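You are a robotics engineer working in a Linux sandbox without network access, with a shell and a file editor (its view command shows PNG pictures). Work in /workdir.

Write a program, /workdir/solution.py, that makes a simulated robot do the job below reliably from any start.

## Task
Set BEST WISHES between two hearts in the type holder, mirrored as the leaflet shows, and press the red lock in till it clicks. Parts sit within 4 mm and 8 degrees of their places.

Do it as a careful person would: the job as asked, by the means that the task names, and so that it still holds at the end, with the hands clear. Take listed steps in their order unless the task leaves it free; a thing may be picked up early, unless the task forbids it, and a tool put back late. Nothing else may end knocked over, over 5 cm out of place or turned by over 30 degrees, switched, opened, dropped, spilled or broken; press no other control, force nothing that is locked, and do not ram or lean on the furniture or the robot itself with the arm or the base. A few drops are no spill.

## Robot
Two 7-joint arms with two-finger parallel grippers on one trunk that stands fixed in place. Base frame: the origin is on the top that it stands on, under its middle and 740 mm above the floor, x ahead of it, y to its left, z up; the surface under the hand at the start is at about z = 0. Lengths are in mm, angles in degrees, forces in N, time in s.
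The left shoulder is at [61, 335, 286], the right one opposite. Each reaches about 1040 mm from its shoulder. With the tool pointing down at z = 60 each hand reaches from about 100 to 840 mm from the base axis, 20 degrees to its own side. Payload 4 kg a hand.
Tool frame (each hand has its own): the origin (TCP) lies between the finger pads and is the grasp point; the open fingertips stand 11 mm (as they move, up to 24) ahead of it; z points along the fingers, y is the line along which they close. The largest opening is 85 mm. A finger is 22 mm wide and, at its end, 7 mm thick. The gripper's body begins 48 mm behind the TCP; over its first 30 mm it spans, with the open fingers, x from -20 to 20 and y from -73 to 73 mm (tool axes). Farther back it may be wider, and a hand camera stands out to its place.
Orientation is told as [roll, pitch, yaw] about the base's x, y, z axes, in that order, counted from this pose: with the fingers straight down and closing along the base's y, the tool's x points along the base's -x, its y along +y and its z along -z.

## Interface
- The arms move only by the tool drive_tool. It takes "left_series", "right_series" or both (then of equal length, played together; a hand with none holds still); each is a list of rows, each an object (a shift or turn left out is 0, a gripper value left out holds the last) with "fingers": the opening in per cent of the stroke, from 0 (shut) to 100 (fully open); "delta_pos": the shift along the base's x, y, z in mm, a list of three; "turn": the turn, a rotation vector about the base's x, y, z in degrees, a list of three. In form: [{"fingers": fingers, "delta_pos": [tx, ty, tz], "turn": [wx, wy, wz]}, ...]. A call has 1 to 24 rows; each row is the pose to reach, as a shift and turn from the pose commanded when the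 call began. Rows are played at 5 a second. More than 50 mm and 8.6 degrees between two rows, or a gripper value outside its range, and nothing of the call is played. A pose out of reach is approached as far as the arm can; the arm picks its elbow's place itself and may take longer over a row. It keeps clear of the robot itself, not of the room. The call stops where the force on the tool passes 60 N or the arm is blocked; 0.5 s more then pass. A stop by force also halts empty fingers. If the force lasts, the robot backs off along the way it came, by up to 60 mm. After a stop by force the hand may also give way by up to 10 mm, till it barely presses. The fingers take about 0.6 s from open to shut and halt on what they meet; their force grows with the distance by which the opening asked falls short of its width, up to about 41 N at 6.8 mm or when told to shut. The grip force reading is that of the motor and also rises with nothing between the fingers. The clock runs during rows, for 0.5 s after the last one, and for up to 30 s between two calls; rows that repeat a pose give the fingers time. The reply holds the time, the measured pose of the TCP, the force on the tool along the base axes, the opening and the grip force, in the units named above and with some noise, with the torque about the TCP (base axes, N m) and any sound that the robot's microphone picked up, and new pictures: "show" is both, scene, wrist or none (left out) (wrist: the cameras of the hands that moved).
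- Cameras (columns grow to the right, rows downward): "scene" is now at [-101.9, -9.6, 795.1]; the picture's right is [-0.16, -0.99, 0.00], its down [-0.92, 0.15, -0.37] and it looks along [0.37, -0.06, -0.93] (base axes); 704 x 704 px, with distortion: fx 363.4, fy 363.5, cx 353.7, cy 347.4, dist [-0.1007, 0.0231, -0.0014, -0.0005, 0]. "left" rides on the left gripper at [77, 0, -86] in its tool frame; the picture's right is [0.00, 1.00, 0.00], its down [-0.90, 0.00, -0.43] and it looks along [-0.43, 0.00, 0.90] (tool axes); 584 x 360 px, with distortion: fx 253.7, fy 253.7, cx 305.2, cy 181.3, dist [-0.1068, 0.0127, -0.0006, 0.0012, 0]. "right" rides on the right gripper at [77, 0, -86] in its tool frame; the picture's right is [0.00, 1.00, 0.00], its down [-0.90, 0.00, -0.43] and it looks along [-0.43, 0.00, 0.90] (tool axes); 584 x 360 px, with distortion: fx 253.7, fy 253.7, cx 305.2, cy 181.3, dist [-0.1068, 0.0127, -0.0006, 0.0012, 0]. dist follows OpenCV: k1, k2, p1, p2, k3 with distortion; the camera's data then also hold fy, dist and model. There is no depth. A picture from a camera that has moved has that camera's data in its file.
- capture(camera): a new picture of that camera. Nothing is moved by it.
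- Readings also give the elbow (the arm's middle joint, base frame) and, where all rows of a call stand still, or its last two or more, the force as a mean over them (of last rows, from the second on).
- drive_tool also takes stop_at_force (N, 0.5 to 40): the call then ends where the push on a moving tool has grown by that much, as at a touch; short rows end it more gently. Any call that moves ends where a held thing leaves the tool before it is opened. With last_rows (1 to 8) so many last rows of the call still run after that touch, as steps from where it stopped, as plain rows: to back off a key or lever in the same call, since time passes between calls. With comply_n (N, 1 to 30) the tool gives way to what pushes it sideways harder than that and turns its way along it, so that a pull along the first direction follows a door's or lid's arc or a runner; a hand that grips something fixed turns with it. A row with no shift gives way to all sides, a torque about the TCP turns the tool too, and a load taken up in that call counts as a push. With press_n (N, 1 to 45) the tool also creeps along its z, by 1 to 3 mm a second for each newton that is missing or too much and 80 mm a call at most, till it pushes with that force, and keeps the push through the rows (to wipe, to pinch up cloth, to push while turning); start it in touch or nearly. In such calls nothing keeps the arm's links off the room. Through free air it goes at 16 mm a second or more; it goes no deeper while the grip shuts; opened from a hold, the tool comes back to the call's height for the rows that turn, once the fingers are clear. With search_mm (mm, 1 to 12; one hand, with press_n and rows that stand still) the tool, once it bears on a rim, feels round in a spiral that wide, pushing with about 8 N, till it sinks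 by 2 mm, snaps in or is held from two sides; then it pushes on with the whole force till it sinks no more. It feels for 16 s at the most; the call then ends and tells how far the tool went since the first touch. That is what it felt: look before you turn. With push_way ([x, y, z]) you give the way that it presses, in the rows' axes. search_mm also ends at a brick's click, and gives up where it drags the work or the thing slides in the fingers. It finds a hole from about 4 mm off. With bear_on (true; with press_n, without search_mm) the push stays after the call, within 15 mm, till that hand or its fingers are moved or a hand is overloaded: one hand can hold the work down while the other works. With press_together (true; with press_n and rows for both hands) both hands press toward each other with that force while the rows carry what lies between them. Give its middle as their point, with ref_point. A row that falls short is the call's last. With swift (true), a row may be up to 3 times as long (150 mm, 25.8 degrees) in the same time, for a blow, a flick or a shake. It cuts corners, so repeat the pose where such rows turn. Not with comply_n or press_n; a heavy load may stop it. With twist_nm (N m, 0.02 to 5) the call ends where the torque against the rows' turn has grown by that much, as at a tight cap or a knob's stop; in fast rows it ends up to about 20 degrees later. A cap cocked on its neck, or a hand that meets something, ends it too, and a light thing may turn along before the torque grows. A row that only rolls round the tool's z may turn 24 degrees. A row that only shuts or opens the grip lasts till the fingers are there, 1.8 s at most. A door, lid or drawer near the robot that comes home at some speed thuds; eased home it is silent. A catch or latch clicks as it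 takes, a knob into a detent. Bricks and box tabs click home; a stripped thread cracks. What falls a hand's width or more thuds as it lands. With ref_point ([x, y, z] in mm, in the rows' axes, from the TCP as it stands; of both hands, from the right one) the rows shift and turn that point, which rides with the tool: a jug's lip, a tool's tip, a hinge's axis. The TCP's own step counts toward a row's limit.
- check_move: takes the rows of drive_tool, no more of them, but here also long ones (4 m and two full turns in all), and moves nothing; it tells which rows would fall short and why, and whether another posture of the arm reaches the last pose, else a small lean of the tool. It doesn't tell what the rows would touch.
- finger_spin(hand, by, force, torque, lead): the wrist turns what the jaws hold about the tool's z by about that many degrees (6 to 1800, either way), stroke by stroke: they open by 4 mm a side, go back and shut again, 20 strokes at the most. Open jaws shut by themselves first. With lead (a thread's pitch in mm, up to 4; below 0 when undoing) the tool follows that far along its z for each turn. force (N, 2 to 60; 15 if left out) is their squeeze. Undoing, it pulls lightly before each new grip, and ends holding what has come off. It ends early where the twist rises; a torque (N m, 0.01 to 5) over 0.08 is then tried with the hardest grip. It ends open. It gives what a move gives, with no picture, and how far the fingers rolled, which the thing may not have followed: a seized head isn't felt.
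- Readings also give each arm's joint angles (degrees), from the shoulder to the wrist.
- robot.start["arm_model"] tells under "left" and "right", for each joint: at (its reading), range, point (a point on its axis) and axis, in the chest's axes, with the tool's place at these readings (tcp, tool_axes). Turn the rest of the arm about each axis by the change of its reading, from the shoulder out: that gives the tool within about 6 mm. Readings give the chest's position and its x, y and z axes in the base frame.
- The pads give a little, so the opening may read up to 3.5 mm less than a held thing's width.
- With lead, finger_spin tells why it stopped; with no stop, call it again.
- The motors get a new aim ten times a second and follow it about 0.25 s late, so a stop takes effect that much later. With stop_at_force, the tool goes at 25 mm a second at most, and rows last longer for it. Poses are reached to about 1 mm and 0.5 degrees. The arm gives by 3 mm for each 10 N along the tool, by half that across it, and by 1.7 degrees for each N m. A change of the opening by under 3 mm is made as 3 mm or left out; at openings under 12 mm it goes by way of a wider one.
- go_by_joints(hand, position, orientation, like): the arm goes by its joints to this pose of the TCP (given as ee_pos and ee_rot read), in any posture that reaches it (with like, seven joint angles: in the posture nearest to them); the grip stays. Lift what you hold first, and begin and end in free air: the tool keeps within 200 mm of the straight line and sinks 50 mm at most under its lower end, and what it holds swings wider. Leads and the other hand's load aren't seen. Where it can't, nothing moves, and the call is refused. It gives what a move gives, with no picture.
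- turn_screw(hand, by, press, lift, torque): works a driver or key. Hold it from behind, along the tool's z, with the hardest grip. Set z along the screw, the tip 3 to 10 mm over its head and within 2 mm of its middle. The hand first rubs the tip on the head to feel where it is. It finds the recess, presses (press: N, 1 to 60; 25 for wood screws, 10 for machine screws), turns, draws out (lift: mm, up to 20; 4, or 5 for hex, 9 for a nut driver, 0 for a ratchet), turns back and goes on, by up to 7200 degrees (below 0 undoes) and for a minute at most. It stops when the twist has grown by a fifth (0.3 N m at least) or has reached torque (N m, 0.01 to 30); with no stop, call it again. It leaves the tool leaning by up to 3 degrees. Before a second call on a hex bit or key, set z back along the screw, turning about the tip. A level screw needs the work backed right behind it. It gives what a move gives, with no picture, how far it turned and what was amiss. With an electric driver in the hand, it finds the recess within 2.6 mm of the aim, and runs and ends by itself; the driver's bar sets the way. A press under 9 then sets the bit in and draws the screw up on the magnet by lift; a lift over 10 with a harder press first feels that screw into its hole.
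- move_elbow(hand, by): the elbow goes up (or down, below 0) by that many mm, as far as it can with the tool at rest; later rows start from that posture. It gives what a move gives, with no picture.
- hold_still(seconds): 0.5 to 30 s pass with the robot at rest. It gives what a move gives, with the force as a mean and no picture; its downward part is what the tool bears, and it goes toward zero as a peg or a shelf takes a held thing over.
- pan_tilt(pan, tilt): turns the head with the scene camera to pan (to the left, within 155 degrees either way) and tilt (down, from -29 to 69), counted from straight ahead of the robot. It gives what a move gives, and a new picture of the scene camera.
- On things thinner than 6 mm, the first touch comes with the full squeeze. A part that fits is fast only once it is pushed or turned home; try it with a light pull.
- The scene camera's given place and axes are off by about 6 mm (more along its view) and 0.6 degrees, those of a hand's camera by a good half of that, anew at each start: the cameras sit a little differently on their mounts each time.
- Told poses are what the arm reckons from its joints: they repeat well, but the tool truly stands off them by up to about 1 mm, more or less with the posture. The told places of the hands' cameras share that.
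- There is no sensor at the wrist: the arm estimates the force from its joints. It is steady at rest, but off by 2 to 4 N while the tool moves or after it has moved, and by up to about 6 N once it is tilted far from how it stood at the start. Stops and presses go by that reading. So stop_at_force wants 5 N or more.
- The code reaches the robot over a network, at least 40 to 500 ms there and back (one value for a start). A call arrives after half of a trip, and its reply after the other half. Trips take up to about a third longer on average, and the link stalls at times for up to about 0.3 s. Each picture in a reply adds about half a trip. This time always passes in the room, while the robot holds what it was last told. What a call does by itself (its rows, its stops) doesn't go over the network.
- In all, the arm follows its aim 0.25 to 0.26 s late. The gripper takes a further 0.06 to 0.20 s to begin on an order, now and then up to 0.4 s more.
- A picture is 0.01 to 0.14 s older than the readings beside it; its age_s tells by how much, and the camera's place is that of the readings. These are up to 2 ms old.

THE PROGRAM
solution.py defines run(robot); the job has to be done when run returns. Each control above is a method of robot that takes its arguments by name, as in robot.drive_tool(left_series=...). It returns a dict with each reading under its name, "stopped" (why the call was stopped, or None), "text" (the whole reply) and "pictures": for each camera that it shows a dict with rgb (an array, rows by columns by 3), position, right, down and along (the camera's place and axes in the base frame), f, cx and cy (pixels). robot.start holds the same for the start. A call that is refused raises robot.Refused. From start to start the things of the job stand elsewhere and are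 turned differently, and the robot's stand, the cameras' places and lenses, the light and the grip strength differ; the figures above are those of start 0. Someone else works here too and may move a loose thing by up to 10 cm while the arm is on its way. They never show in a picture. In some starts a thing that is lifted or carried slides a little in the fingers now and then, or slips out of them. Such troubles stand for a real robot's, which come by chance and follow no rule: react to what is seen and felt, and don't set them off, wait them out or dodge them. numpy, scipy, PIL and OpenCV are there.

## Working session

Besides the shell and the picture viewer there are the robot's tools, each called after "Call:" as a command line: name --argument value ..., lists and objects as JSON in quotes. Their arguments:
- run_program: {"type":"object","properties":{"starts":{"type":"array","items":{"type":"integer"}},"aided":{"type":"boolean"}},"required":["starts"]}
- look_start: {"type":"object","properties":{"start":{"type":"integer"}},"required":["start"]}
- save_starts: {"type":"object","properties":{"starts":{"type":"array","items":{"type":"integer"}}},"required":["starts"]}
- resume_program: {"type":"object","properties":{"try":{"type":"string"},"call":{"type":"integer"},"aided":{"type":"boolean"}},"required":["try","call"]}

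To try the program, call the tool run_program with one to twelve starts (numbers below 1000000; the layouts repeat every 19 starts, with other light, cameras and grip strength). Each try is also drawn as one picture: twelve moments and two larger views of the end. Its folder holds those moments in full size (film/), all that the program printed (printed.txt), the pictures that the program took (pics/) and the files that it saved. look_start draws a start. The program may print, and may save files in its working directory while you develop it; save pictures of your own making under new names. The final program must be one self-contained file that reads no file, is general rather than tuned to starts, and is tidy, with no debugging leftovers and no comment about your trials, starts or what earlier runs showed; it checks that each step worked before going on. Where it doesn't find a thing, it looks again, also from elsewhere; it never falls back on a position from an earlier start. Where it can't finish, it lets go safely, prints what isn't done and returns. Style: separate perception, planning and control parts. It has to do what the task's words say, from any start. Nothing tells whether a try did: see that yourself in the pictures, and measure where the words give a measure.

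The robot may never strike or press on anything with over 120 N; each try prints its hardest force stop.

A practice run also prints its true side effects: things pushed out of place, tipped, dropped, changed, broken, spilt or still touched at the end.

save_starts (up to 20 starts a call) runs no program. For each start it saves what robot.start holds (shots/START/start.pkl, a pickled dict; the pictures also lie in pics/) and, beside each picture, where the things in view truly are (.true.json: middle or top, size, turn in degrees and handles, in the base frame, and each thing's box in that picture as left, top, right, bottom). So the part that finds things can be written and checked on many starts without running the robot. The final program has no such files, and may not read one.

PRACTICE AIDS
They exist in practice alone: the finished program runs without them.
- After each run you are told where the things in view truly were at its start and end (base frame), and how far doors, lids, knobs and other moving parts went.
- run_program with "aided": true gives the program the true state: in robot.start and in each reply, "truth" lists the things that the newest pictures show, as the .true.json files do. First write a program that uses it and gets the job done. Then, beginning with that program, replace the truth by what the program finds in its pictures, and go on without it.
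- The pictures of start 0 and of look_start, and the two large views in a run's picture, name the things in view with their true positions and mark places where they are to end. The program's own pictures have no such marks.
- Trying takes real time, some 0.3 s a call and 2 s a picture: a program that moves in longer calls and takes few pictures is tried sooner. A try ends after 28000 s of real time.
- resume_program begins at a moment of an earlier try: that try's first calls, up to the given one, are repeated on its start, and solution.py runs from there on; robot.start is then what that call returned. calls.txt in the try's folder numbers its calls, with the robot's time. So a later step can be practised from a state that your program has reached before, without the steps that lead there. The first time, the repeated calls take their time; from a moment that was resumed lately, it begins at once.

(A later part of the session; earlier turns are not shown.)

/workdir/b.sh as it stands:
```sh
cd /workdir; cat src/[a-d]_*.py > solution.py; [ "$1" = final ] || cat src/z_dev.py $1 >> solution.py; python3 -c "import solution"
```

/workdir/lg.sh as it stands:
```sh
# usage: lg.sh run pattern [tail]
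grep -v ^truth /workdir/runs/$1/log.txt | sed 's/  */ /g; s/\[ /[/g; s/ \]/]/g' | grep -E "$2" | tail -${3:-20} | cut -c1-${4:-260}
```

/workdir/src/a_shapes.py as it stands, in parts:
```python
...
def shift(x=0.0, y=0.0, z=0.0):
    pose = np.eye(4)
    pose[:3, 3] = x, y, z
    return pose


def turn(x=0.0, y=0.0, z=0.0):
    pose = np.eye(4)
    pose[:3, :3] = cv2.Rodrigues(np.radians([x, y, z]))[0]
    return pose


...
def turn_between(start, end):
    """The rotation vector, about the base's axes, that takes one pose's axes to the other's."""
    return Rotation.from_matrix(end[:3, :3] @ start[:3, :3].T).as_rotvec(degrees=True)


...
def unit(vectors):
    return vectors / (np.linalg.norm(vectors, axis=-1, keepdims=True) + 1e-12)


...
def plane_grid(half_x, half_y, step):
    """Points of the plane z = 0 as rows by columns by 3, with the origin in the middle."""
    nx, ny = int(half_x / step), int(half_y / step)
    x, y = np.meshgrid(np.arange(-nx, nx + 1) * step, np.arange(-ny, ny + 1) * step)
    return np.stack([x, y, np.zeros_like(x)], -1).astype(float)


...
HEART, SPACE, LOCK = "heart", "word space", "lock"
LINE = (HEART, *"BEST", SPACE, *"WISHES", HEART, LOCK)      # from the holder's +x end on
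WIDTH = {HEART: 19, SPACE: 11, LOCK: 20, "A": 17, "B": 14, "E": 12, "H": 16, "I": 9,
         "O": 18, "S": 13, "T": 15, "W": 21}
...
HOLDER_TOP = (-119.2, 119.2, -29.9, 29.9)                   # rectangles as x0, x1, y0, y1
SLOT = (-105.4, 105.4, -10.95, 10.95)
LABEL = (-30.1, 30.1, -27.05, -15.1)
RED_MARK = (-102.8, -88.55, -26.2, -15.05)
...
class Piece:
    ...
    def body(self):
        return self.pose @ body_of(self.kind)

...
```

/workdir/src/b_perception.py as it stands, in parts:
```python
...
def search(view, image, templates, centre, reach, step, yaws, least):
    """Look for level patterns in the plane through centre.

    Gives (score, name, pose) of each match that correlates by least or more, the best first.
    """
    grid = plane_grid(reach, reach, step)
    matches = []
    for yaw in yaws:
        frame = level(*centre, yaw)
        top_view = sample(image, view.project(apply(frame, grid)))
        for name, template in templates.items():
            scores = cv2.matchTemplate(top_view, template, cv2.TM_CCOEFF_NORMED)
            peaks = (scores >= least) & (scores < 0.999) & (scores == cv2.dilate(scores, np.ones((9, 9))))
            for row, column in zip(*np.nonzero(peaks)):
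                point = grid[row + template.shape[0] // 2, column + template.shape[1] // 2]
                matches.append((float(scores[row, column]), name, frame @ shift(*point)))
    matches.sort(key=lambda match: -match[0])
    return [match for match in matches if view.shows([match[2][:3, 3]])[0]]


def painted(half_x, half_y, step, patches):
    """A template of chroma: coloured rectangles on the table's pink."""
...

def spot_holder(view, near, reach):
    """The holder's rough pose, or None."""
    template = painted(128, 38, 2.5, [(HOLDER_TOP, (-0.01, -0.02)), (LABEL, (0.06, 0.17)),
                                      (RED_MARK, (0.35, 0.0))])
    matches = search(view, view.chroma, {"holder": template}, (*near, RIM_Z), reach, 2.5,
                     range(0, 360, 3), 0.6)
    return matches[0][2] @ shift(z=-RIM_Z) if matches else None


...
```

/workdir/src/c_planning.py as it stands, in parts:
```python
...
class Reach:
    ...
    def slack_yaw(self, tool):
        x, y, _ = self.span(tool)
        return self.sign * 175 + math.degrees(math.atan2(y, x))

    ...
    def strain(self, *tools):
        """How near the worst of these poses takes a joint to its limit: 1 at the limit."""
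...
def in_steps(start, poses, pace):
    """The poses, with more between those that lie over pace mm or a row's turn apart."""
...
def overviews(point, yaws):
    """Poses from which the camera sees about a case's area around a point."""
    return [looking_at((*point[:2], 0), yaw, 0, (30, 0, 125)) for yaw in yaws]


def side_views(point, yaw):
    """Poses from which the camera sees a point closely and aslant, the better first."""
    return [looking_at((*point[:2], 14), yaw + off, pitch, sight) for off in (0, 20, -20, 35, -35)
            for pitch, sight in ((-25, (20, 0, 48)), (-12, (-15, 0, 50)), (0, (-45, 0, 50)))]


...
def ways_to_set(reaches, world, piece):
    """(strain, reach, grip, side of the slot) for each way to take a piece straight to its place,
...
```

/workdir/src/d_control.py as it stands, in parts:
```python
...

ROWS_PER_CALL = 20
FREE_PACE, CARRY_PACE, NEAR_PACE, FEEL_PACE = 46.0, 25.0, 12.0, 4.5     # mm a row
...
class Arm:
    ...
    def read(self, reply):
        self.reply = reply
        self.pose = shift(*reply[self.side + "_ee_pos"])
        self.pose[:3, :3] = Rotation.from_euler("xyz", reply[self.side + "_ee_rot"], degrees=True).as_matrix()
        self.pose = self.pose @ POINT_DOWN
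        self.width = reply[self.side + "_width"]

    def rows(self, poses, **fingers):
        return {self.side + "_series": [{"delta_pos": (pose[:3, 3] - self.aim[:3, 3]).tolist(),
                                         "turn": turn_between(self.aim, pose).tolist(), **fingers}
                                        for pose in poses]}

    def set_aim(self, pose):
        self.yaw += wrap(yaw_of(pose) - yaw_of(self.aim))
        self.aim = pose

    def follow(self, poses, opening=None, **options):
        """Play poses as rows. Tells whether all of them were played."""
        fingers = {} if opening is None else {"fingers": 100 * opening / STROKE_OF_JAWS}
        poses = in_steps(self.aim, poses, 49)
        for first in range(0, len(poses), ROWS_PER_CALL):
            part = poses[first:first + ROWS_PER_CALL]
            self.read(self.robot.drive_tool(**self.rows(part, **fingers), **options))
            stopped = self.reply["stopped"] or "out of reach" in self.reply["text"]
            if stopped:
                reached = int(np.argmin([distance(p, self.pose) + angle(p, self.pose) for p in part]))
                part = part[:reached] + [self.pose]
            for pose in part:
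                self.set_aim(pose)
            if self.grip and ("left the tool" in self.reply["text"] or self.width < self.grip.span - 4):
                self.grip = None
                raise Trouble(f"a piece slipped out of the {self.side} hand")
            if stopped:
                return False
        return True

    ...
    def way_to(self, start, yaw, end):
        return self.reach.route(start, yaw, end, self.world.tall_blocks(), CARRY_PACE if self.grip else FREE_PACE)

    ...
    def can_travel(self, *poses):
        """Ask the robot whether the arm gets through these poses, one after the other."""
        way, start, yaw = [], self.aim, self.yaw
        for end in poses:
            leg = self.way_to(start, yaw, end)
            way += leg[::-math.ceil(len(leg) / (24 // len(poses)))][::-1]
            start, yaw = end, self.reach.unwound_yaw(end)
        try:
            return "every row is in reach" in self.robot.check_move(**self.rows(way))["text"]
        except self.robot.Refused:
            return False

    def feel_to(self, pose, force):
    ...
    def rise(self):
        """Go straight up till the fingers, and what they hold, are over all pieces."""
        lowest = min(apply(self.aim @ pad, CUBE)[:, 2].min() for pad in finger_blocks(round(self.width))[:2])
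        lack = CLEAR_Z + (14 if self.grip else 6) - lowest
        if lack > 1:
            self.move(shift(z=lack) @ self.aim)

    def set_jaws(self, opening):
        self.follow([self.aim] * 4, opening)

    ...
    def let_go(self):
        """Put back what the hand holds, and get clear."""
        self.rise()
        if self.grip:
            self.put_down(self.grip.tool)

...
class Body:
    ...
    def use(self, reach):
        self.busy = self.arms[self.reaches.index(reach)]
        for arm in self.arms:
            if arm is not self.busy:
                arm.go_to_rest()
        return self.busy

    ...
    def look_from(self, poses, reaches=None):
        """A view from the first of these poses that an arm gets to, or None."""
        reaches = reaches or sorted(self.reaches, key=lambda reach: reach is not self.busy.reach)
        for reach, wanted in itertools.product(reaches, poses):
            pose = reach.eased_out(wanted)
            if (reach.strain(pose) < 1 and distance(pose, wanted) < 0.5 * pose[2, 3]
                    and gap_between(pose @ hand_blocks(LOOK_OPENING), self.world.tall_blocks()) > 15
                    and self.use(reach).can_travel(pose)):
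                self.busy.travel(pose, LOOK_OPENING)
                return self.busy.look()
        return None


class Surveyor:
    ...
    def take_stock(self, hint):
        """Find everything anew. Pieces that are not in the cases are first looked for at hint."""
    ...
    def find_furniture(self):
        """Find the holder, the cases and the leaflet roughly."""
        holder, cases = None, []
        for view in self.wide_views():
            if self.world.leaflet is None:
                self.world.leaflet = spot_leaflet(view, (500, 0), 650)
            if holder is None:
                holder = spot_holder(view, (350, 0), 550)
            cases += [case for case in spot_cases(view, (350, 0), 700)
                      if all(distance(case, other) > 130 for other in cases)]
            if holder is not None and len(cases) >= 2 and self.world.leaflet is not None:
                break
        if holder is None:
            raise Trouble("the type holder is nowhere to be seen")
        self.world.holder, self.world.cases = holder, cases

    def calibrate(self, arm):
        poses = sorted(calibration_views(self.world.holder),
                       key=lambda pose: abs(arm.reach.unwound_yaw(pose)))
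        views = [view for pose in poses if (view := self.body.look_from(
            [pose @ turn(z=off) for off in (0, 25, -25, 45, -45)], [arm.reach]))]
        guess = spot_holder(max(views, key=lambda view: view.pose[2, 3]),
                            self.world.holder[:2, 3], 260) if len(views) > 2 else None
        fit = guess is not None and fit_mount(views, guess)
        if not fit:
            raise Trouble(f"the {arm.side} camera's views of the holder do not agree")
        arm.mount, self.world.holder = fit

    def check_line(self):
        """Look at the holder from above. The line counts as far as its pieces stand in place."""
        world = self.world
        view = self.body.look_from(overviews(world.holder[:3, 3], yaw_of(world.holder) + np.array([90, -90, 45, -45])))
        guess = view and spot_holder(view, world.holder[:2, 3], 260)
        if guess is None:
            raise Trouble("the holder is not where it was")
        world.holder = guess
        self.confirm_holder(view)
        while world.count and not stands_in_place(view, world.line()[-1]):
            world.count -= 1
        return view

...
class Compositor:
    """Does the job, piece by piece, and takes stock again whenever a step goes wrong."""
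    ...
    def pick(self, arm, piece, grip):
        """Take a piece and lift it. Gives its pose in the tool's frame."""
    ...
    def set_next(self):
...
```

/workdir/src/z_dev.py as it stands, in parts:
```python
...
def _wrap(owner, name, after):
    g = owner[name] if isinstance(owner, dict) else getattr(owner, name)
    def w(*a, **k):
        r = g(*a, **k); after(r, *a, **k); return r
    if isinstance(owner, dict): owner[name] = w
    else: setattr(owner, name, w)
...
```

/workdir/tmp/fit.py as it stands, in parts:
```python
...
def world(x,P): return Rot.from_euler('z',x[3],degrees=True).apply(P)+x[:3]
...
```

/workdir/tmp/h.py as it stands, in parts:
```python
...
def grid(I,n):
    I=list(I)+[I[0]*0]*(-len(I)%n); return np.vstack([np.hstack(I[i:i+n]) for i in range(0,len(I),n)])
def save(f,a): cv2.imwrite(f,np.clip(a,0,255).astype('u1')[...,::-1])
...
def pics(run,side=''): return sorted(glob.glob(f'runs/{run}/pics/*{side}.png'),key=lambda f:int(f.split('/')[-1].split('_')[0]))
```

```bash
cd /workdir && sh lg.sh 010_start10 '' 400 330 | grep -B14 -A12 "press_lock" | head -40; echo; sh lg.sh 010_start10 'set_piece<try_to_set<set_next' 28 110
```

```text
 piece pick lock 0.728 d [1.83 0.28 0.] [-0. -0. 0.15] inH [-350.44 318.7 6.01 154.13]
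 546.9 r arrive<move<pick 7 [474.1 -386.3 78.9 120.4] err [0.33 0.05 -0.1] F [0.2 0.1 -0.2] w 20.9 j [-22 35 -20 110 19 39 -70] 
 556.1 r arrive<travel<set_piece 40 [442.9 15.8 79.5 -33.8] err [-0.03 0.01 0.59] F [0.1 0.4 1.7] w 20.9 j [9 61 -65 88 58 70 62] 
 look right confirm_holder<set_piece<try_to_set 81
 holder [360.49 70.22 0. 146.55] [0.74 0.44 0. 0.24]
 558.4 r feel_to<set_piece<try_to_set 8 [442.8 16.4 60.4 -33.3] err [0.51 0.22 -0.51] F [-0.5 0.4 1.8] w 20.9 j [10 63 -64 89 59 68 61] {'stop_at_force': 9} 
 look right confirm_holder<set_piece<try_to_set 82
 holder [360.57 69.99 0. 146.62] [-0.2 0.15 0. 0.07]
 562.1 r set_piece<try_to_set<set_next 15 [442.4 19.8 52.8 -33.35] err [0.27 0.56 4.74] F [0.1 1.5 1.9] w 20.9 j [16 67 -61 76 54 80 67] {'stop_at_force': 7} ["stopped in row 15 (right hand): the force on the tool changed by as much as was asked; the commanded pose now lies on the row's line, as far along as the tool got"]
 565.0 r set_piece<try_to_set<set_next 12 [440.3 17.4 47.1 -33.3] err [-0.06 -0.01 0.75] F [1.2 1.4 3.] w 20.9 j [10 63 -62 90 60 66 60] {'stop_at_force': 14} 
 566.6 r set_jaws<release<set_piece 4 [440.3 17.4 46.3 -33.3] err [-0.06 -0.01 -0.05] F [0.9 1.7 1.7] w 29.9 j [10 63 -62 90 60 65 60] 
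 568.4 r arrive<move<rise 6 [440.9 17.4 74.2 -33.3] err [0.54 -0.01 -0.3] F [1.2 1.9 0.3] w 29.9 j [10 61 -64 89 57 68 62] 
 look right set_piece<try_to_set<set_next 83
 piece stands_in_place lock 0.953 d [0.33 -0.27 0.] [0. 0. 0.61] inH [-93.3 -0.27 12. 0.61]
 569.9 r arrive<move<press_lock 4 [439.3 18.6 82.5 -33.3] err [0.55 0.13 0.] F [0.6 0.8 0.3] w 29.9 j [10 60 -64 88 56 69 62] 
 571.4 r set_jaws<press_lock<work 4 [439.3 18.6 82.4 -33.3] err [0.44 0.1 -0.1] F [0.7 0.9 0.3] w 0.0 j [10 60 -64 88 56 69 62] 
 574.2 r press_lock<work<run 13 [438.8 18.3 69.2 -33.3] err [0.05 -0.17 5.7] F [0.4 0.9 2.7] w 0.0 j [10 61 -64 89 58 68 61] {'stop_at_force': 6} ["stopped in row 11 (right hand): the force on the tool changed by as much as was asked; the commanded pose now lies on the row's line, as far along as the tool got"]
 576.4 r press_lock<work<run 8 [439.1 18.8 69.1 -33.4] err [0.3 0.5 -0.1] F [-1.5 -1.6 11.8] w 0.0 j [10 61 -63 89 58 68 61] {'press_n': 10} 
 578.6 r press_lock<work<run 8 [439.2 18.8 69. -33.4] err [0.1 0. -0.1] F [-1.8 -3.5 20.7] w 0.0 j [10 61 -63 89 58 68 61] {'press_n': 20} 
 580.8 r press_lock<work<run 8 [439.3 18.5 68. -33.3] err [0.1 -0.3 -1.] F [-3.9 -6.2 30.] w 0.0 j [10 61 -63 89 58 67 61] {'press_n': 30} ['heard: snap']
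 582.9 r press_lock<work<run 8 [439.3 18.6 67.9 -33.2] err [0. 0.1 -0.1] F [-6.8 -10.3 45.1] w 0.0 j [10 61 -63 89 58 67 61] {'press_n': 45} 
 584.3 r arrive<move<rise 4 [439.4 18.6 68. -33.2] err [0.1 0. -6.57] F [-4.2 -6.8 31.9] w 0.0 j [10 61 -63 89 58 67 61] 
TROUBLE 14 the right hand did not get where it was sent
 585.6 r arrive<move<rise 4 [439.4 18.6 68. -33.2] err [0. 0. -6.54] F [-1.9 -3.8 20.5] w 0.0 j [10 61 -63 89 58 67 61] 
TROUBLE 14 the right hand did not get where it was sent
 587.0 r arrive<move<rise 4 [439.4 18.4 68.1 -33.3] err [0. -0.2 -6.42] F [0.6 -0.8 7.3] w 0.0 j [10 61 -63 89 58 67 61] 
TROUBLE 14 the right hand did not get where it was sent
 588.4 r arrive<move<rise 4 [438.3 18.5 71.1 -33.3] err [-1.1 0.1 -3.4] F [0.1 0.5 0.2] w 0.0 j [10 61 -63 89 57 67 61] 
 593.0 r arrive<travel<go_to_rest 20 [349.3 -490. 177.1 -110.] err [-0.7 0. -2.9] F [-0.3 1.9 0.9] w 70.5 j [-82 33 -76 117 38 60 57] 
 spot None
 spot None
 spot None
 spot None

 look right set_piece<try_to_set<set_next 38
 287.9 l set_piece<try_to_set<set_next 15 [345.1 77.6 53.2 146.95] err [-0.29 -0.48 4.56] F [-1.1 -1.6 -0.4] w
 290.9 l set_piece<try_to_set<set_next 12 [344.9 80.8 46.8 146.7] err [0.17 -0.82 0.16] F [-1.6 -4.2 -0.6] w 2
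 look left set_piece<try_to_set<set_next 43
 324.5 r set_piece<try_to_set<set_next 15 [354.2 70.8 53.3 147.17] err [-0.46 -0.03 4.95] F [0.7 0.3 2.3] w 21
 327.4 r set_piece<try_to_set<set_next 12 [354.1 74.2 46.7 146.6] err [0.12 -0.14 -0.14] F [0.5 1.1 0.8] w 21.
 look right set_piece<try_to_set<set_next 48
 357.6 r set_piece<try_to_set<set_next 15 [376.4 64.1 52.9 -33.64] err [0.78 0.8 4.92] F [0.1 1. 2.6] w 20.9 j
 360.6 r set_piece<try_to_set<set_next 12 [372.1 62. 46.6 -33.4] err [-0.07 -0.61 0.11] F [0.4 0.4 1.7] w 20.9
 look right set_piece<try_to_set<set_next 53
 398.1 l set_piece<try_to_set<set_next 15 [380.6 54.4 52.9 146.56] err [0.27 -0.03 4.89] F [-0.3 -0.9 -1.2] w 
 401.1 l set_piece<try_to_set<set_next 12 [379.9 57.7 47.1 146.6] err [0.29 -0.18 0.71] F [-2.2 -1.9 -1.6] w 2
 look left set_piece<try_to_set<set_next 58
 437.2 r set_piece<try_to_set<set_next 15 [393.2 51.7 53.2 -33.55] err [-0.7 0.57 5.07] F [0.1 0.9 1.9] w 20.9
 440.1 r set_piece<try_to_set<set_next 12 [391. 49.9 47.1 -33.5] err [0.58 -0.51 0.32] F [0.9 -0.7 0.4] w 20.9
 look right set_piece<try_to_set<set_next 63
 467.2 r set_piece<try_to_set<set_next 15 [404.3 37.5 53.1 146.78] err [0.1 -0.59 4.73] F [1. 0. 2.3] w 20.9 j
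 470.2 r set_piece<try_to_set<set_next 12 [403.3 41.5 47.2 146.3] err [-0.22 -0.1 0.55] F [0.2 -0.6 0.5] w 20.
 look right set_piece<try_to_set<set_next 68
 499.4 r set_piece<try_to_set<set_next 15 [417.3 36.4 53.5 -33.74] err [0.28 0.79 4.94] F [-0.4 0.3 2.2] w 20.
 502.4 r set_piece<try_to_set<set_next 12 [414. 34.8 47. -33.5] err [0.49 -0.03 -0.02] F [-0.1 -0.7 1.3] w 20.
 look right set_piece<try_to_set<set_next 73
 529.0 r set_piece<try_to_set<set_next 15 [425.3 24.2 53. 146.25] err [-0.39 -0.17 5.15] F [1. -0.1 2.9] w 20.
 532.0 r set_piece<try_to_set<set_next 12 [425. 27.7 46.9 146.4] err [0.02 -0.1 0.36] F [-0.4 -1.2 1.8] w 20.9
 look right set_piece<try_to_set<set_next 78
 562.1 r set_piece<try_to_set<set_next 15 [442.4 19.8 52.8 -33.35] err [0.27 0.56 4.74] F [0.1 1.5 1.9] w 20.9
 565.0 r set_piece<try_to_set<set_next 12 [440.3 17.4 47.1 -33.3] err [-0.06 -0.01 0.75] F [1.2 1.4 3.] w 20.9
 look right set_piece<try_to_set<set_next 83
```

View /workdir/runs/010_start10/film.png

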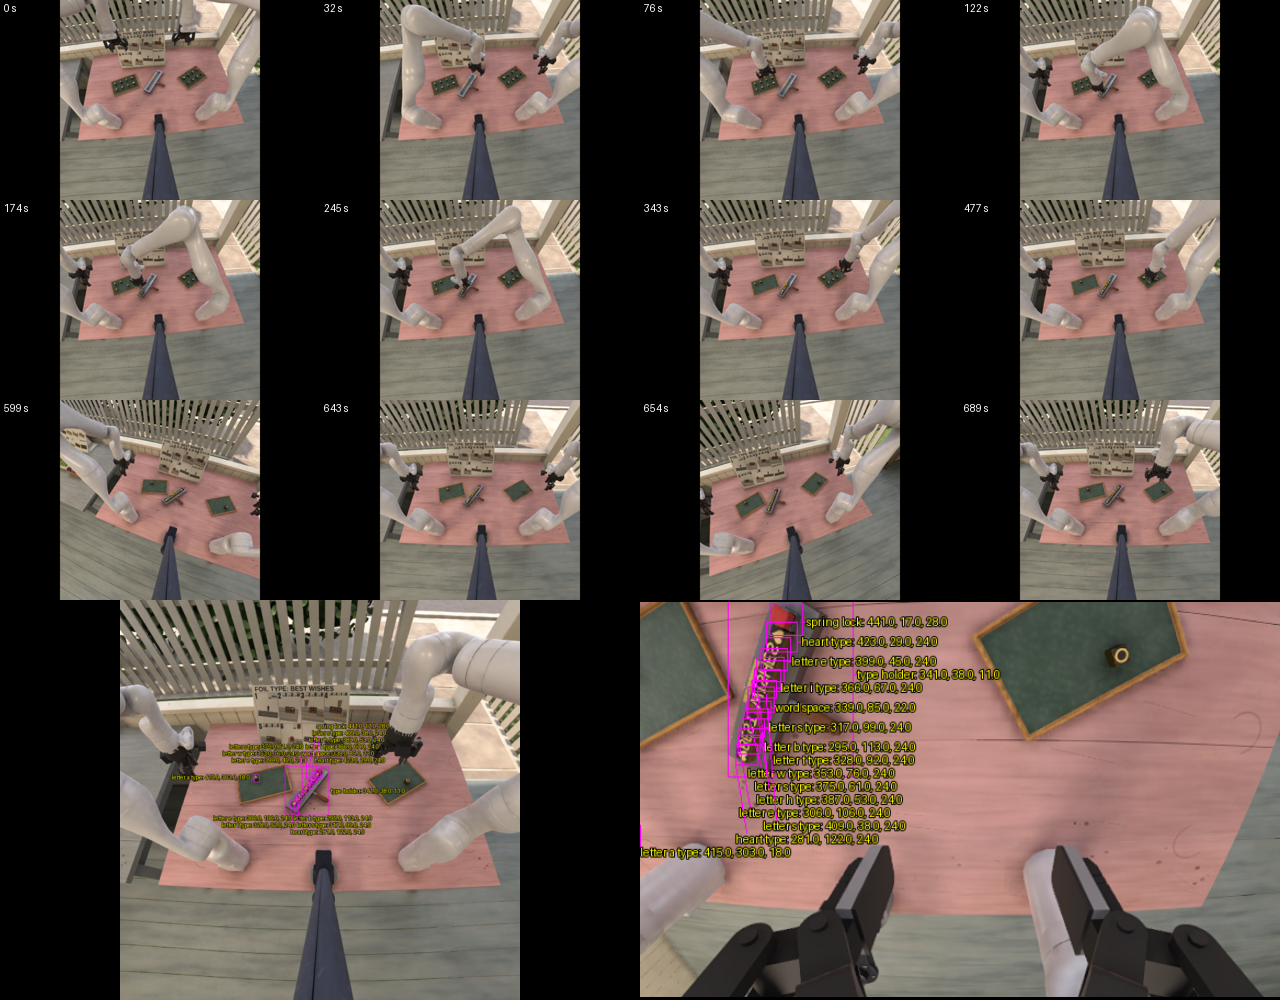

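```bash
cd /workdir && sh lg.sh 010_start0 '' 900 230 | grep -B4 -E "TROUBLE|CANNOT" | head -34; sh lg.sh 010_start0 'found' 9 400; for r in 0 10 16; do sh lg.sh 010_start$r 'piece (pick|stands)' 99 | awk '{printf "%s:%s ", substr($2,1,1) $3, ($3=="word"?$5:$4)} END {print ""}'; done;  grep ^truth runs/010_start10/log.txt | sed 's/  */ /g' | cut -c7-60 | paste - -
```

```text
 piece stands_in_place T 0.961 d [0.26 -0.18 0.] [0. 0. -0.53] inH [39.49 -0.18 12. -0.53]
 277.0 r arrive<travel<pick 17 [216.9 319. 78.7 -103.6] err [0.72 -0.33 -0.3] F [0.8 0.9 -0.3] w 36.0 j [67 64 -27 47 25 74 -11] 
 look right pick<set_piece<try_to_set 39
 piece pick word space 0.086 d [0.01 -0. 0.] [0. 0. -0.44] inH [-364.83 -155.86 6. -14.31]
TROUBLE 5 the word space is not where it was
--
 434.3 r set_jaws<release<set_piece 4 [371.5 -37.5 46.7 90.2] err [0.16 0.32 -0.14] F [-0.1 0.4 -1.4] w 29.6 j [50 38 10 110 -10 34 -123] 
 436.3 r arrive<move<rise 6 [370.9 -37.5 74.4 90.2] err [-0.44 0.32 -0.1] F [1.2 -0.3 -1.9] w 29.6 j [51 34 11 109 -10 38 -124] 
 look right set_piece<try_to_set<set_next 60
 piece stands_in_place I 0.964 d [-0.15 0.11 0.] [0. 0. 0.72] inH [-5.38 0.11 12. 0.72]
 CANNOT right try_to_set<set_next<work [(array([367., -252., 40., -120.]), 0.28), (array([369., -27., 52., -90.]), 0.22), (array([371., -29., 46., -90.]), 0.31)] right hand would fall short: row 15, 16, 17 (row 15: joint 7 at its 
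 CANNOT right try_to_set<set_next<work [(array([367., -252., 40., -120.]), 0.28), (array([374., -27., 52., -90.]), 0.43), (array([371., -29., 46., -90.]), 0.31)] right hand would fall short: row 15, 16, 17 (row 15: joint 6, 7 at i
--
 549.6 r set_jaws<release<set_piece 4 [370.8 -0.2 46.4 -89.7] err [-0.13 -0.43 -0.31] F [0.5 0.4 0.2] w 29.6 j [24 45 -34 104 36 43 12] 
 551.5 r arrive<move<rise 6 [371.2 -0.3 74.6 -89.7] err [0.27 -0.53 0.1] F [0.5 -1.2 -0.3] w 29.6 j [23 43 -37 102 34 46 14] 
 look right set_piece<try_to_set<set_next 75
 piece stands_in_place E 0.946 d [0.17 -0.38 0.] [0. 0. 0.57] inH [-45. -0.38 12. 0.57]
TROUBLE 11 no S is to be seen
--
 spot [372.5 -52.5 0. -90.]
 606.1 r arrive<travel<look_from 35 [402.6 -52.5 124.7 -0.1] err [0.1 0. -0.3] F [0.7 0.5 -2.4] w 69.6 j [7 41 -51 101 37 56 107] 
 look right look_from<check_line<take_stock 79
 spot None
TROUBLE 11 the holder is not where it was
--
 spot [372.5 -50. 0. -90.]
 664.7 r arrive<travel<look_from 35 [402.5 -50.5 124.7 0.] err [0. -0.5 -0.3] F [0.3 0. 1.7] w 69.6 j [13 37 -40 101 29 53 114] 
 look right look_from<check_line<take_stock 83
 spot None
TROUBLE 11 the holder is not where it was
--
 spot [372.5 -50. 0. -90.]
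 723.9 r arrive<travel<look_from 35 [403. -49.9 124.7 -0.4] err [0.5 0.1 -0.3] F [0. -0.1 0.] w 69.6 j [19 34 -31 102 22 50 120] 
 look right look_from<check_line<take_stock 87
 found [('heart', [172.0, 164.0, 6.0, -105.0], 0.986), ('word space', [215.0, 313.0, 6.0, 76.0], 0.978), ('A', [258.0, 248.0, 6.0, -100.0], 0.971), ('W', [229.0, 148.0, 6.0, -109.0], 0.97), ('S', [272.0, 298.0, 6.0, -100.0], 0.963), ('E', [244.0, 198.0, 6.0, -103.0], 0.954), ('S', [186.0, 214.0, 6.0, 80.0], 0.945), ('B', [200.0, 264.0, 6.0, -111.0], 0.927)]
 found [('heart', [418.0, -285.0, 6.0, -115.0], 0.99), ('O', [316.0, -349.0, 6.0, -124.0], 0.985), ('T', [393.0, -331.0, 6.0, -121.0], 0.98), ('lock', [344.0, -423.0, 6.0, 152.0], 0.978), ('H', [340.0, -303.0, 6.0, -121.0], 0.963), ('I', [291.0, -394.0, 6.0, 62.0], 0.962), ('E', [369.0, -377.0, 6.0, -119.0], 0.951), ('S', [365.0, -257.0, 6.0, -120.0], 0.939)]
 found [('word space', [220.0, 255.0, 6.0, 83.0], 0.987), ('W', [230.0, 148.0, 6.0, -109.0], 0.973), ('A', [258.0, 248.0, 6.0, -101.0], 0.972), ('S', [186.0, 214.0, 6.0, -101.0], 0.939)]
 found [('heart', [417.0, -285.0, 6.0, -116.0], 0.989), ('O', [316.0, -348.0, 6.0, -120.0], 0.983), ('lock', [344.0, -422.0, 6.0, 63.0], 0.98), ('I', [291.0, -394.0, 6.0, -119.0], 0.968), ('H', [340.0, -303.0, 6.0, -121.0], 0.966), ('E', [368.0, -377.0, 6.0, -119.0], 0.945), ('S', [365.0, -257.0, 6.0, -120.0], 0.933)]
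pheart:0.992 pheart:0.962 sheart:0.984 pB:0.961 pB:0.915 sB:0.953 pE:0.957 pE:0.935 sE:0.935 pS:0.973 pS:0.947 sS:0.953 pT:0.982 pT:0.912 sT:0.961 pword:0.086 sT:0.978 pword:0.963 pword:0.91 sword:0.825 pW:0.969 pW:0.904 sW:0.899 pI:0.969 pI:0.827 sI:0.964 pS:0.957 pS:0.898 sS:0.963 pH:0.98 pH:0.937 sH:0.944 pE:0.949 pE:0.897 sE:0.946 
pheart:0.99 pheart:0.963 sheart:0.991 pB:0.974 pB:0.912 sB:0.977 pE:0.958 pE:0.874 sE:0.968 pS:0.979 pS:0.919 sS:0.944 pT:0.985 pT:0.962 sT:0.967 pword:0.961 pword:0.929 sword:0.96 pW:0.969 pW:0.884 sW:0.846 pI:0.975 pI:0.96 sI:0.955 pS:0.955 pS:0.923 sS:0.971 pH:0.981 pH:0.966 sH:0.971 pE:0.969 pE:0.913 sE:0.948 pS:0.974 pS:0.934 sS:0.959 pheart:0.988 pheart:0.974 sheart:0.986 plock:0.973 plock:0.728 slock:0.953 
pheart:0.991 pheart:0.972 sheart:0.993 pB:0.978 pB:0.901 sB:0.954 pE:0.976 pE:0.915 sE:0.956 pS:0.975 pS:0.926 sS:0.959 pT:0.978 pT:0.917 sT:0.978 pword:0.987 pword:0.927 sword:0.912 pW:0.963 pW:0.919 sW:0.964 pI:0.964 pI:0.945 sI:0.923 pS:0.973 pS:0.916 sS:0.963 pH:0.961 pH:0.909 sH:0.949 pE:0.962 pE:0.942 
type holder [-0. 38. 11. -0.] 0 [0.0, 21.0]	heart type [-73.67 0.89 24. -0. ] 0 [12.0, 35.0]
letter b type [79.43 0.15 24. -0. ] 0 [12.0, 35.0]	letter e type [-44.83 0.54 24. -0. ] 0 [12.0, 35.0]
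letter s type [53.35 -0.09 24. -0. ] 0 [12.0, 35.0]	letter t type [40.31 -0.21 24. -0. ] 0 [12.0, 35.0]
word space [27.28 -0.33 22. -0. ] 0 [12.0, 32.0]	letter w type [10.63 -0.41 24. -0. ] 0 [12.0, 35.0]
letter i type [-5.17 0.06 24. -1. ] 0 [12.0, 35.0]	letter s type [-15.99 0.19 24. -1. ] 0 [12.0, 35.0]
letter h type [-30.41 0.37 24. -1. ] 0 [12.0, 35.0]	letter e type [66.39 0.03 24. -0. ] 0 [12.0, 35.0]
letter s type [-57.03 0.96 24. -1. ] 0 [12.0, 35.0]	heart type [96.07 0.23 24. -0. ] 0 [12.0, 35.0]
spring lock [-95.3 1.15 28. -0. ] 0 [12.0, 44.0]	letter a type [ 82.27 -224.55 18. 145. ] 0 [6.0, 29.0]
```

```bash
cd /workdir && sh lg.sh 010_start0 'CANNOT' 9 600; sh lg.sh 010_start0 ' r .*go_to_rest' 9 200; cat runs/010_start*/log.txt | grep -c CANNOT; grep -n check_move runs/010_start0/calls.txt | cut -c1-200 | sed -n 18,26p
```

```text
 CANNOT right try_to_set<set_next<work [(array([367., -252., 40., -120.]), 0.28), (array([369., -27., 52., -90.]), 0.22), (array([371., -29., 46., -90.]), 0.31)] right hand would fall short: row 15, 16, 17 (row 15: joint 7 at its end (1 is at the shoulder); short by 2.0 mm and 68.0 degrees; another posture of the arm reaches the last pose)
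 CANNOT right try_to_set<set_next<work [(array([367., -252., 40., -120.]), 0.28), (array([374., -27., 52., -90.]), 0.43), (array([371., -29., 46., -90.]), 0.31)] right hand would fall short: row 15, 16, 17 (row 15: joint 6, 7 at its end (1 is at the shoulder); short by 3.0 mm and 74.0 degrees; another posture of the arm reaches the last pose)
 11.9 r arrive<travel<go_to_rest 22 [350. -490. 180.3 -109.7] err [0. 0. 0.3] F [1. 1.3 -0.3] w 70.4 j [-66 19 -46 117 18 52 80] 
 81.6 r arrive<travel<go_to_rest 31 [350. -490.3 180.4 -109.8] err [0. -0.3 0.4] F [0.2 0.8 0.4] w 70.4 j [-45 14 -19 118 6 49 93] 
 285.1 r arrive<travel<go_to_rest 29 [350. -490.2 180. -110.] err [0. -0.2 0.] F [0.8 0.8 -1.7] w 70.0 j [-50 15 -25 117 8 50 90] 
 308.2 r arrive<travel<go_to_rest 22 [349.8 -489.8 180.3 -109.9] err [-0.2 0.2 0.3] F [0.7 0.7 0.7] w 70.0 j [-49 15 -24 118 8 49 90] 
 445.4 r arrive<travel<go_to_rest 31 [350.1 -489.2 179.8 -109.7] err [0.1 0.8 -0.2] F [1.2 1.2 -0.8] w 69.6 j [-67 19 -48 117 18 51 80] 
 556.6 r arrive<travel<go_to_rest 19 [349.8 -490.3 180. -110.2] err [-0.2 -0.3 0.] F [-0.6 1.3 0.] w 69.6 j [-64 18 -44 117 16 51 82] 
 613.4 r arrive<travel<go_to_rest 22 [349.8 -489.9 180.3 -109.9] err [-0.2 0.1 0.3] F [1.2 -0.5 -0.9] w 69.6 j [-52 15 -28 118 9 49 90] 
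 671.9 r arrive<travel<go_to_rest 22 [350.4 -489.6 180.3 -109.9] err [0.4 0.4 0.3] F [0.2 0.5 -0.3] w 69.6 j [-40 14 -13 118 4 49 95] 
9
134:134 272.8 s check_move
141:141 295.0 s check_move
147:147 308.4 s check_move
150:150 313.3 s check_move
154:154 321.9 s check_move
157:157 327.4 s check_move
160:160 332.6 s check_move
178:178 368.0 s check_move
194:194 398.1 s check_move
```

```bash
cd /workdir && sh lg.sh 010_start0 'survey' 60 150 | sed -n '17,30p'; cat runs/010_start*/log.txt | grep "piece survey" | sed 's/word space/space/' | awk '{printf "%s ", $4}'; cat runs/010_start1*/log.txt | grep CANNOT | sed 's/  */ /g' | cut -c1-330 | head -4;  ls runs/010_start0/pics | grep png | sed -n '41,44p'
```

```text
 piece survey_case H 0.972 d [-0.01 -0.09 0.] [0. 0. 1.44] inH [251.68 -32.88 6. -29.96]
 piece survey_case I 0.937 d [-0.11 -0.06 0.] [0. 0. 0.51] inH [343.1 -82.67 6. 151.72]
 piece survey_case E 0.957 d [0.12 -0.06 0.] [0. 0. 0.12] inH [326.04 -5.14 6. -29.32]
 piece survey_case S 0.962 d [0.06 -0.09 0.] [0. 0. -0.29] inH [206.07 -8.11 6. -31.09]
 look left look_from<survey_case<take_stock 42
 look left look_from<survey_case<take_stock 43
 piece survey_case word space 0.992 d [0.61 0.08 0.] [0. 0. 0.71] inH [-307.38 -149.82 6. 173.3]
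 piece survey_case W 0.949 d [0.4 -0.37 0.] [0. 0. 0.91] inH [-199.2 -141.18 6. -18.65]
 piece survey_case A 0.966 d [0.16 -0.43 0.] [0. 0. -0.21] inH [-299.32 -112.58 6. -11.15]
 piece survey_case S 0.137 d [1.13 -1.27 0.] [0. 0. -16.88] inH [-264.97 -185.37 6. -27.81]
 look right look_from<survey_case<take_stock 44
 look right look_from<survey_case<take_stock 45
 piece survey_case heart 0.992 d [0.15 -0.21 0.] [0. 0. 0.5] inH [234.22 45.3 6. -25.57]
 piece survey_case O 0.977 d [0.24 -0.23 0.] [0. 0. 3.34] inH [297.29 -56.79 6. -26.63]
0.98 0.989 0.973 0.945 0.963 0.947 0.147 0.905 0.992 0.977 0.975 0.969 0.972 0.937 0.957 0.962 0.992 0.949 0.966 0.137 0.992 0.977 0.967 0.942 0.972 0.964 0.959 0.987 0.994 0.976 0.971 0.956 0.947 0.975 0.95 0.993 0.984 0.977 0.987 0.968 0.972 0.959 0.972 0.995 0.989 0.977 0.983 0.964 0.967 0.956 0.96 0.993 0.982 0.982 0.98 0.966 0.968 0.949 0.958  CANNOT right try_to_set<set_next<work [(array([ 444., -337., 40., 121.]), 0.38), (array([407., 42., 52., -33.]), 0.61), (array([403., 42., 46., -33.]), 0.62)] right hand would fall short: row 7, 8, 9, 10, 11 (row 7: joint 6, 7 at its end (1 is at the shoulder); short by 8.0 mm and 56.0 degrees; another posture of the arm reache
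 CANNOT right try_to_set<set_next<work [(array([ 444., -337., 40., 121.]), 0.38), (array([404., 38., 52., -33.]), 0.65), (array([403., 42., 46., -33.]), 0.62)] right hand would fall short: row 7, 8, 9, 10, 11 (row 7: joint 6, 7 at its end (1 is at the shoulder); short by 8.0 mm and 56.0 degrees; another posture of the arm reache
 CANNOT right try_to_set<set_next<work [(array([ 393., -250., 40., 123.]), 0.46), (array([428., 29., 52., -33.]), 0.62), (array([425., 28., 46., -33.]), 0.64)] right hand would fall short: row 7, 8, 9, 10, 11 (row 7: joint 6, 7 at its end (1 is at the shoulder); short by 4.0 mm and 39.0 degrees; another posture of the arm reache
 CANNOT right try_to_set<set_next<work [(array([ 393., -250., 40., 123.]), 0.46), (array([425., 24., 52., -33.]), 0.68), (array([425., 28., 46., -33.]), 0.64)] right hand would fall short: row 7, 8, 9, 10, 11 (row 7: joint 6, 7 at its end (1 is at the shoulder); short by 4.0 mm and 39.0 degrees; another posture of the arm reache
165_right.png
169_right.png
172_scene.png
173_scene.png
```

```bash
cd /workdir && cat > tmp/last.py <<'E'
from h import *
# usage: last.py cols scale run:n,n ...   (n = running number of the capture, from 1; below 0 from the end)
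I=[]
for a in sys.argv[3:]:
    r,i=a.split(':'); fs=[f for f in pics(r) if not f.split('/')[-1].startswith('000')]
    for j in map(int,i.split(',')):
        f=fs[j if j<0 else j-1]
        a=cv2.imread(f)[...,::-1]; a=a[::-1,::-1] if 'scene' not in f else a[120:480,60:644]
        I.append(cv2.resize(a.copy(),None,fx=float(sys.argv[2]),fy=float(sys.argv[2]),interpolation=cv2.INTER_CUBIC))
save('tmp/a.png',grid(I,int(sys.argv[1])))
E
python3 tmp/last.py 2 1 010_start0:42,43,45,79
```

```text
(no output)
```

View /workdir/tmp/a.png

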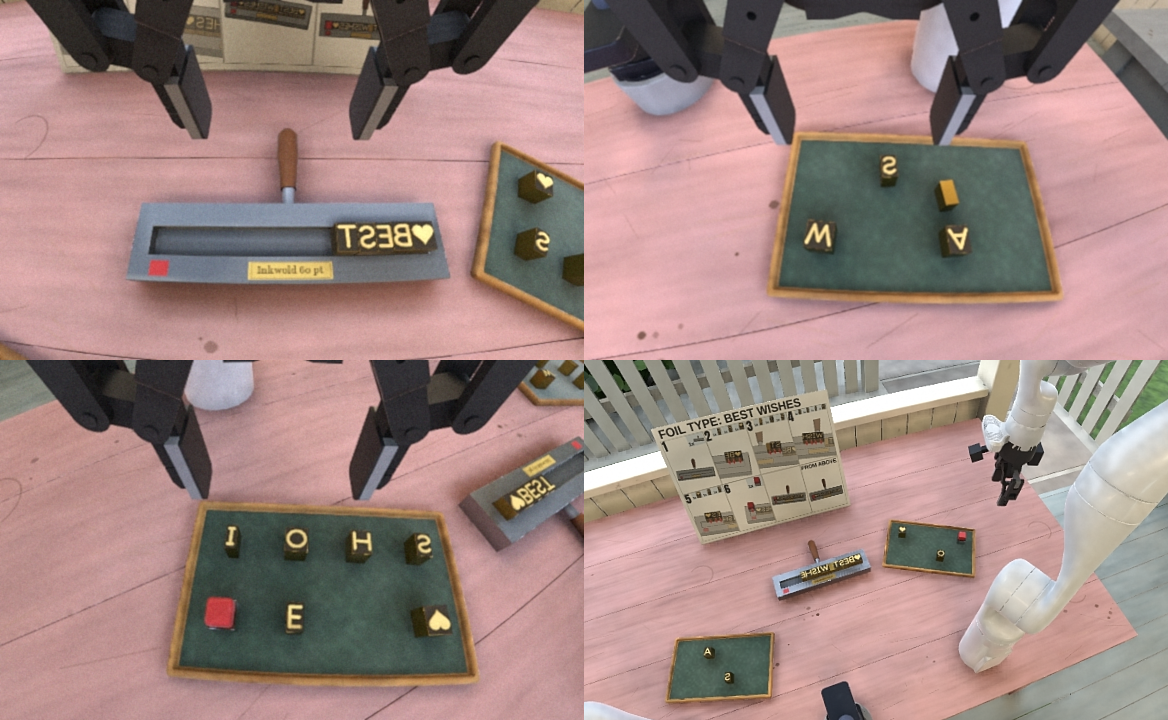

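```bash
cd /workdir && python3 - <<'E'
def sub(f,*pairs):
    s=open(f).read()
    for a,b in pairs:
        assert a in s,(f,a)
        s=s.replace(a,b)
    open(f,'w').write(s)
open('tmp/ed.py','w').write('''def sub(f,*pairs):
    f={'a':'a_shapes','b':'b_perception','c':'c_planning','d':'d_control','z':'z_dev'}.get(f,f)
    if '/' not in f: f='/workdir/src/'+f+'.py'
    s=open(f).read()
    for a,b in pairs:
        if isinstance(a,tuple):
            i=s.index(a[0]); j=s.index(a[1],i) if a[1] else len(s); s=s[:i]+b+s[j:]
        else:
            assert a in s,(f,a)
            s=s.replace(a,b)
    open(f,'w').write(s)
''')
exec(open('tmp/ed.py').read())
sub('b',('''    grid = plane_grid(reach, reach, step)
    matches = []
''','''    grid = plane_grid(reach, reach, step)
    pixels_per_step = step * view.focal[0] / (view.pose[2, 3] - centre[2])
    image = cv2.GaussianBlur(image, (0, 0), 0.4 * pixels_per_step)
    matches = []
'''),
(('def spot_holder','    matches = search(view, view.chroma, {"holder"'),'''def spot_holder(view, near, reach, count):
    """The rough pose of the holder with count pieces in it, or None."""
    line = (SLOT[1] - sum(WIDTH[kind] for kind in LINE[:count]), SLOT[1], -13, 13)
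    template = painted(128, 38, 2.5, [(HOLDER_TOP, (-0.01, -0.02)), (LABEL, (0.06, 0.17)),
                                      (RED_MARK, (0.35, 0.0)), (line, (0.07, 0.09))])
'''))
sub('c',("(30, 0, 125)","(38, 0, 140)"))
sub('d',("ROWS_PER_CALL = 20","ROWS_PER_CALL, ROW_SHIFT, ROW_TURN = 24, 49.0, 8.55"),
(('    def rows(self','    def set_aim'),'''    def rows(self, poses):
        """Poses as shifts and turns from the aim. The turns run on past half a turn."""
        rows, last = [], np.zeros(3)
        for pose in poses:
            short = turn_between(self.aim, pose)
            last = min((short + laps * unit(short) for laps in (0, -360, 360)),
                       key=lambda vector: np.linalg.norm(vector - last))
            rows.append({"delta_pos": (pose[:3, 3] - self.aim[:3, 3]).tolist(), "turn": last.tolist()})
        return rows

'''),
(('        poses = in_steps(self.aim, poses, 49)','            stopped = self.reply'),'''        poses = in_steps(self.aim, poses, ROW_SHIFT)
        while poses:
            rows = self.rows(poses[:ROWS_PER_CALL])
            fitting = next((i for i in range(1, len(rows))
                            if math.dist(rows[i - 1]["turn"], rows[i]["turn"]) > ROW_TURN), len(rows))
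            part, poses = poses[:fitting], poses[fitting:]
            series = [{**row, **fingers} for row in rows[:fitting]]
            self.read(self.robot.drive_tool(**{self.side + "_series": series}, **options))
'''),
('''            return "every row is in reach" in self.robot.check_move(**self.rows(way))["text"]
        except self.robot.Refused:
            return False
''','''            reply = self.robot.check_move(**{self.side + "_series": self.rows(way)})
        except self.robot.Refused:
            return False
        return "every row is in reach" in reply["text"]
'''),("(24 // len(poses))","(ROWS_PER_CALL // len(poses))"),
("spot_holder(view, (350, 0), 550)","spot_holder(view, (350, 0), 550, self.world.count)"),
("self.world.holder[:2, 3], 260)","self.world.holder[:2, 3], 260, self.world.count)"),
("spot_holder(view, world.holder[:2, 3], 260)","spot_holder(view, world.holder[:2, 3], 260, world.count)"),
("< 0.5 * pose[2, 3]","< 0.25 * pose[2, 3]"))
E
cat > tmp/x_drop.py <<'E'
import pickle
def run(robot):
    rng=np.random.default_rng(int(abs(robot.start['pictures']['scene']['position'][0])*1000))
    job=Compositor(robot); w=job.world; body=job.body; shots=[]
    _wrap(robot,'capture',lambda r,**k: shots.append((r['pictures'][k['camera']],body.busy.mount,body.busy.pose,body.busy.width)))
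    def stock():
        for _ in range(3):
            try: body.busy.let_go(); return job.surveyor.take_stock(None)
            except Trouble as t: print(t)
    stock()
    for _ in range(2):
        try: job.set_next()
        except Trouble as t: print(t); stock()
    N={HEART:'heart type',SPACE:'word space',LOCK:'spring lock'}
    order=sorted(w.stock,key=lambda p:rng.random()-0.5*(p.kind in(SPACE,LOCK,'I'))); n=0
    for piece in order:
        if n>=10: break
        try:
            ways=ways_to_set(body.reaches,w,piece)
            if not ways: continue
            _,reach,grip,side=ways[0]; arm=body.use(reach)
            held=job.pick(arm,piece,grip)
            u=rng.random(); d=w.holder[:3,3]-piece.pose[:3,3]; d[2]=0
            off=np.r_[rng.uniform(-55,55,2),0] if u<0.55 else unit(d)*rng.uniform(40,110) if u<0.85 else d+np.r_[rng.uniform(-25,25,2),0]
            for k in range(8):
                end=shift(*off)@shift(z=5)@arm.aim@shift(z=22)@turn(x=rng.choice([0,0,0,35,-35]),y=rng.uniform(-25,55))@shift(z=-22)
                if reach.strain(end)<1 and arm.can_travel(end): break
            else: end=arm.aim
            way=arm.way_to(arm.aim,arm.yaw,end); arm.follow(way); arm.grip=None
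            arm.follow([shift(*unit(off)*s)@end for s in (12,28,40,40,40)],50)
        except Trouble as t:
            print(t); arm.grip=None; arm.set_jaws(50)
        try:
            arm.rise(); T=arm.reply['truth']
            t=min((t for t in T if t['name']==N.get(piece.kind,f'letter {piece.kind.lower()} type')),key=lambda t:np.linalg.norm(arm.pose[:2,3]-t['centre'][:2])+1000*any(np.linalg.norm(p.pose[:2,3]-t['centre'][:2])<3 for p in w.stock+w.line()),default=None)
            hint=arm.pose[:3,3]; shots.clear()
            body.look_from(overviews(hint,arm.yaw+np.arange(0,360,45)))
            if t is None: print('not in truth',piece.kind); continue
            p=np.array(t['centre'])+np.r_[rng.normal(0,3,2),0]; y0=arm.reach.slack_yaw(arm.aim)
            for y in (-135,-45,45,135): body.look_from(side_views(p,y0+y),[arm.reach])
            pickle.dump(dict(shots=list(shots),kind=piece.kind,t=t,truth=arm.reply['truth'],holder=w.holder,cases=w.cases,leaflet=w.leaflet,count=w.count,stock=[(q.kind,q.pose) for q in w.stock],hint=hint),open(f'D{n}.pkl','wb')); n+=1
            print(piece.kind[:5],len(shots)-1,t['tilt'],t['foot_top_z'],end=' | ')
        except Trouble as t: print(t)
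E
sh b.sh tmp/x_drop.py
```

```text
(no output)
```

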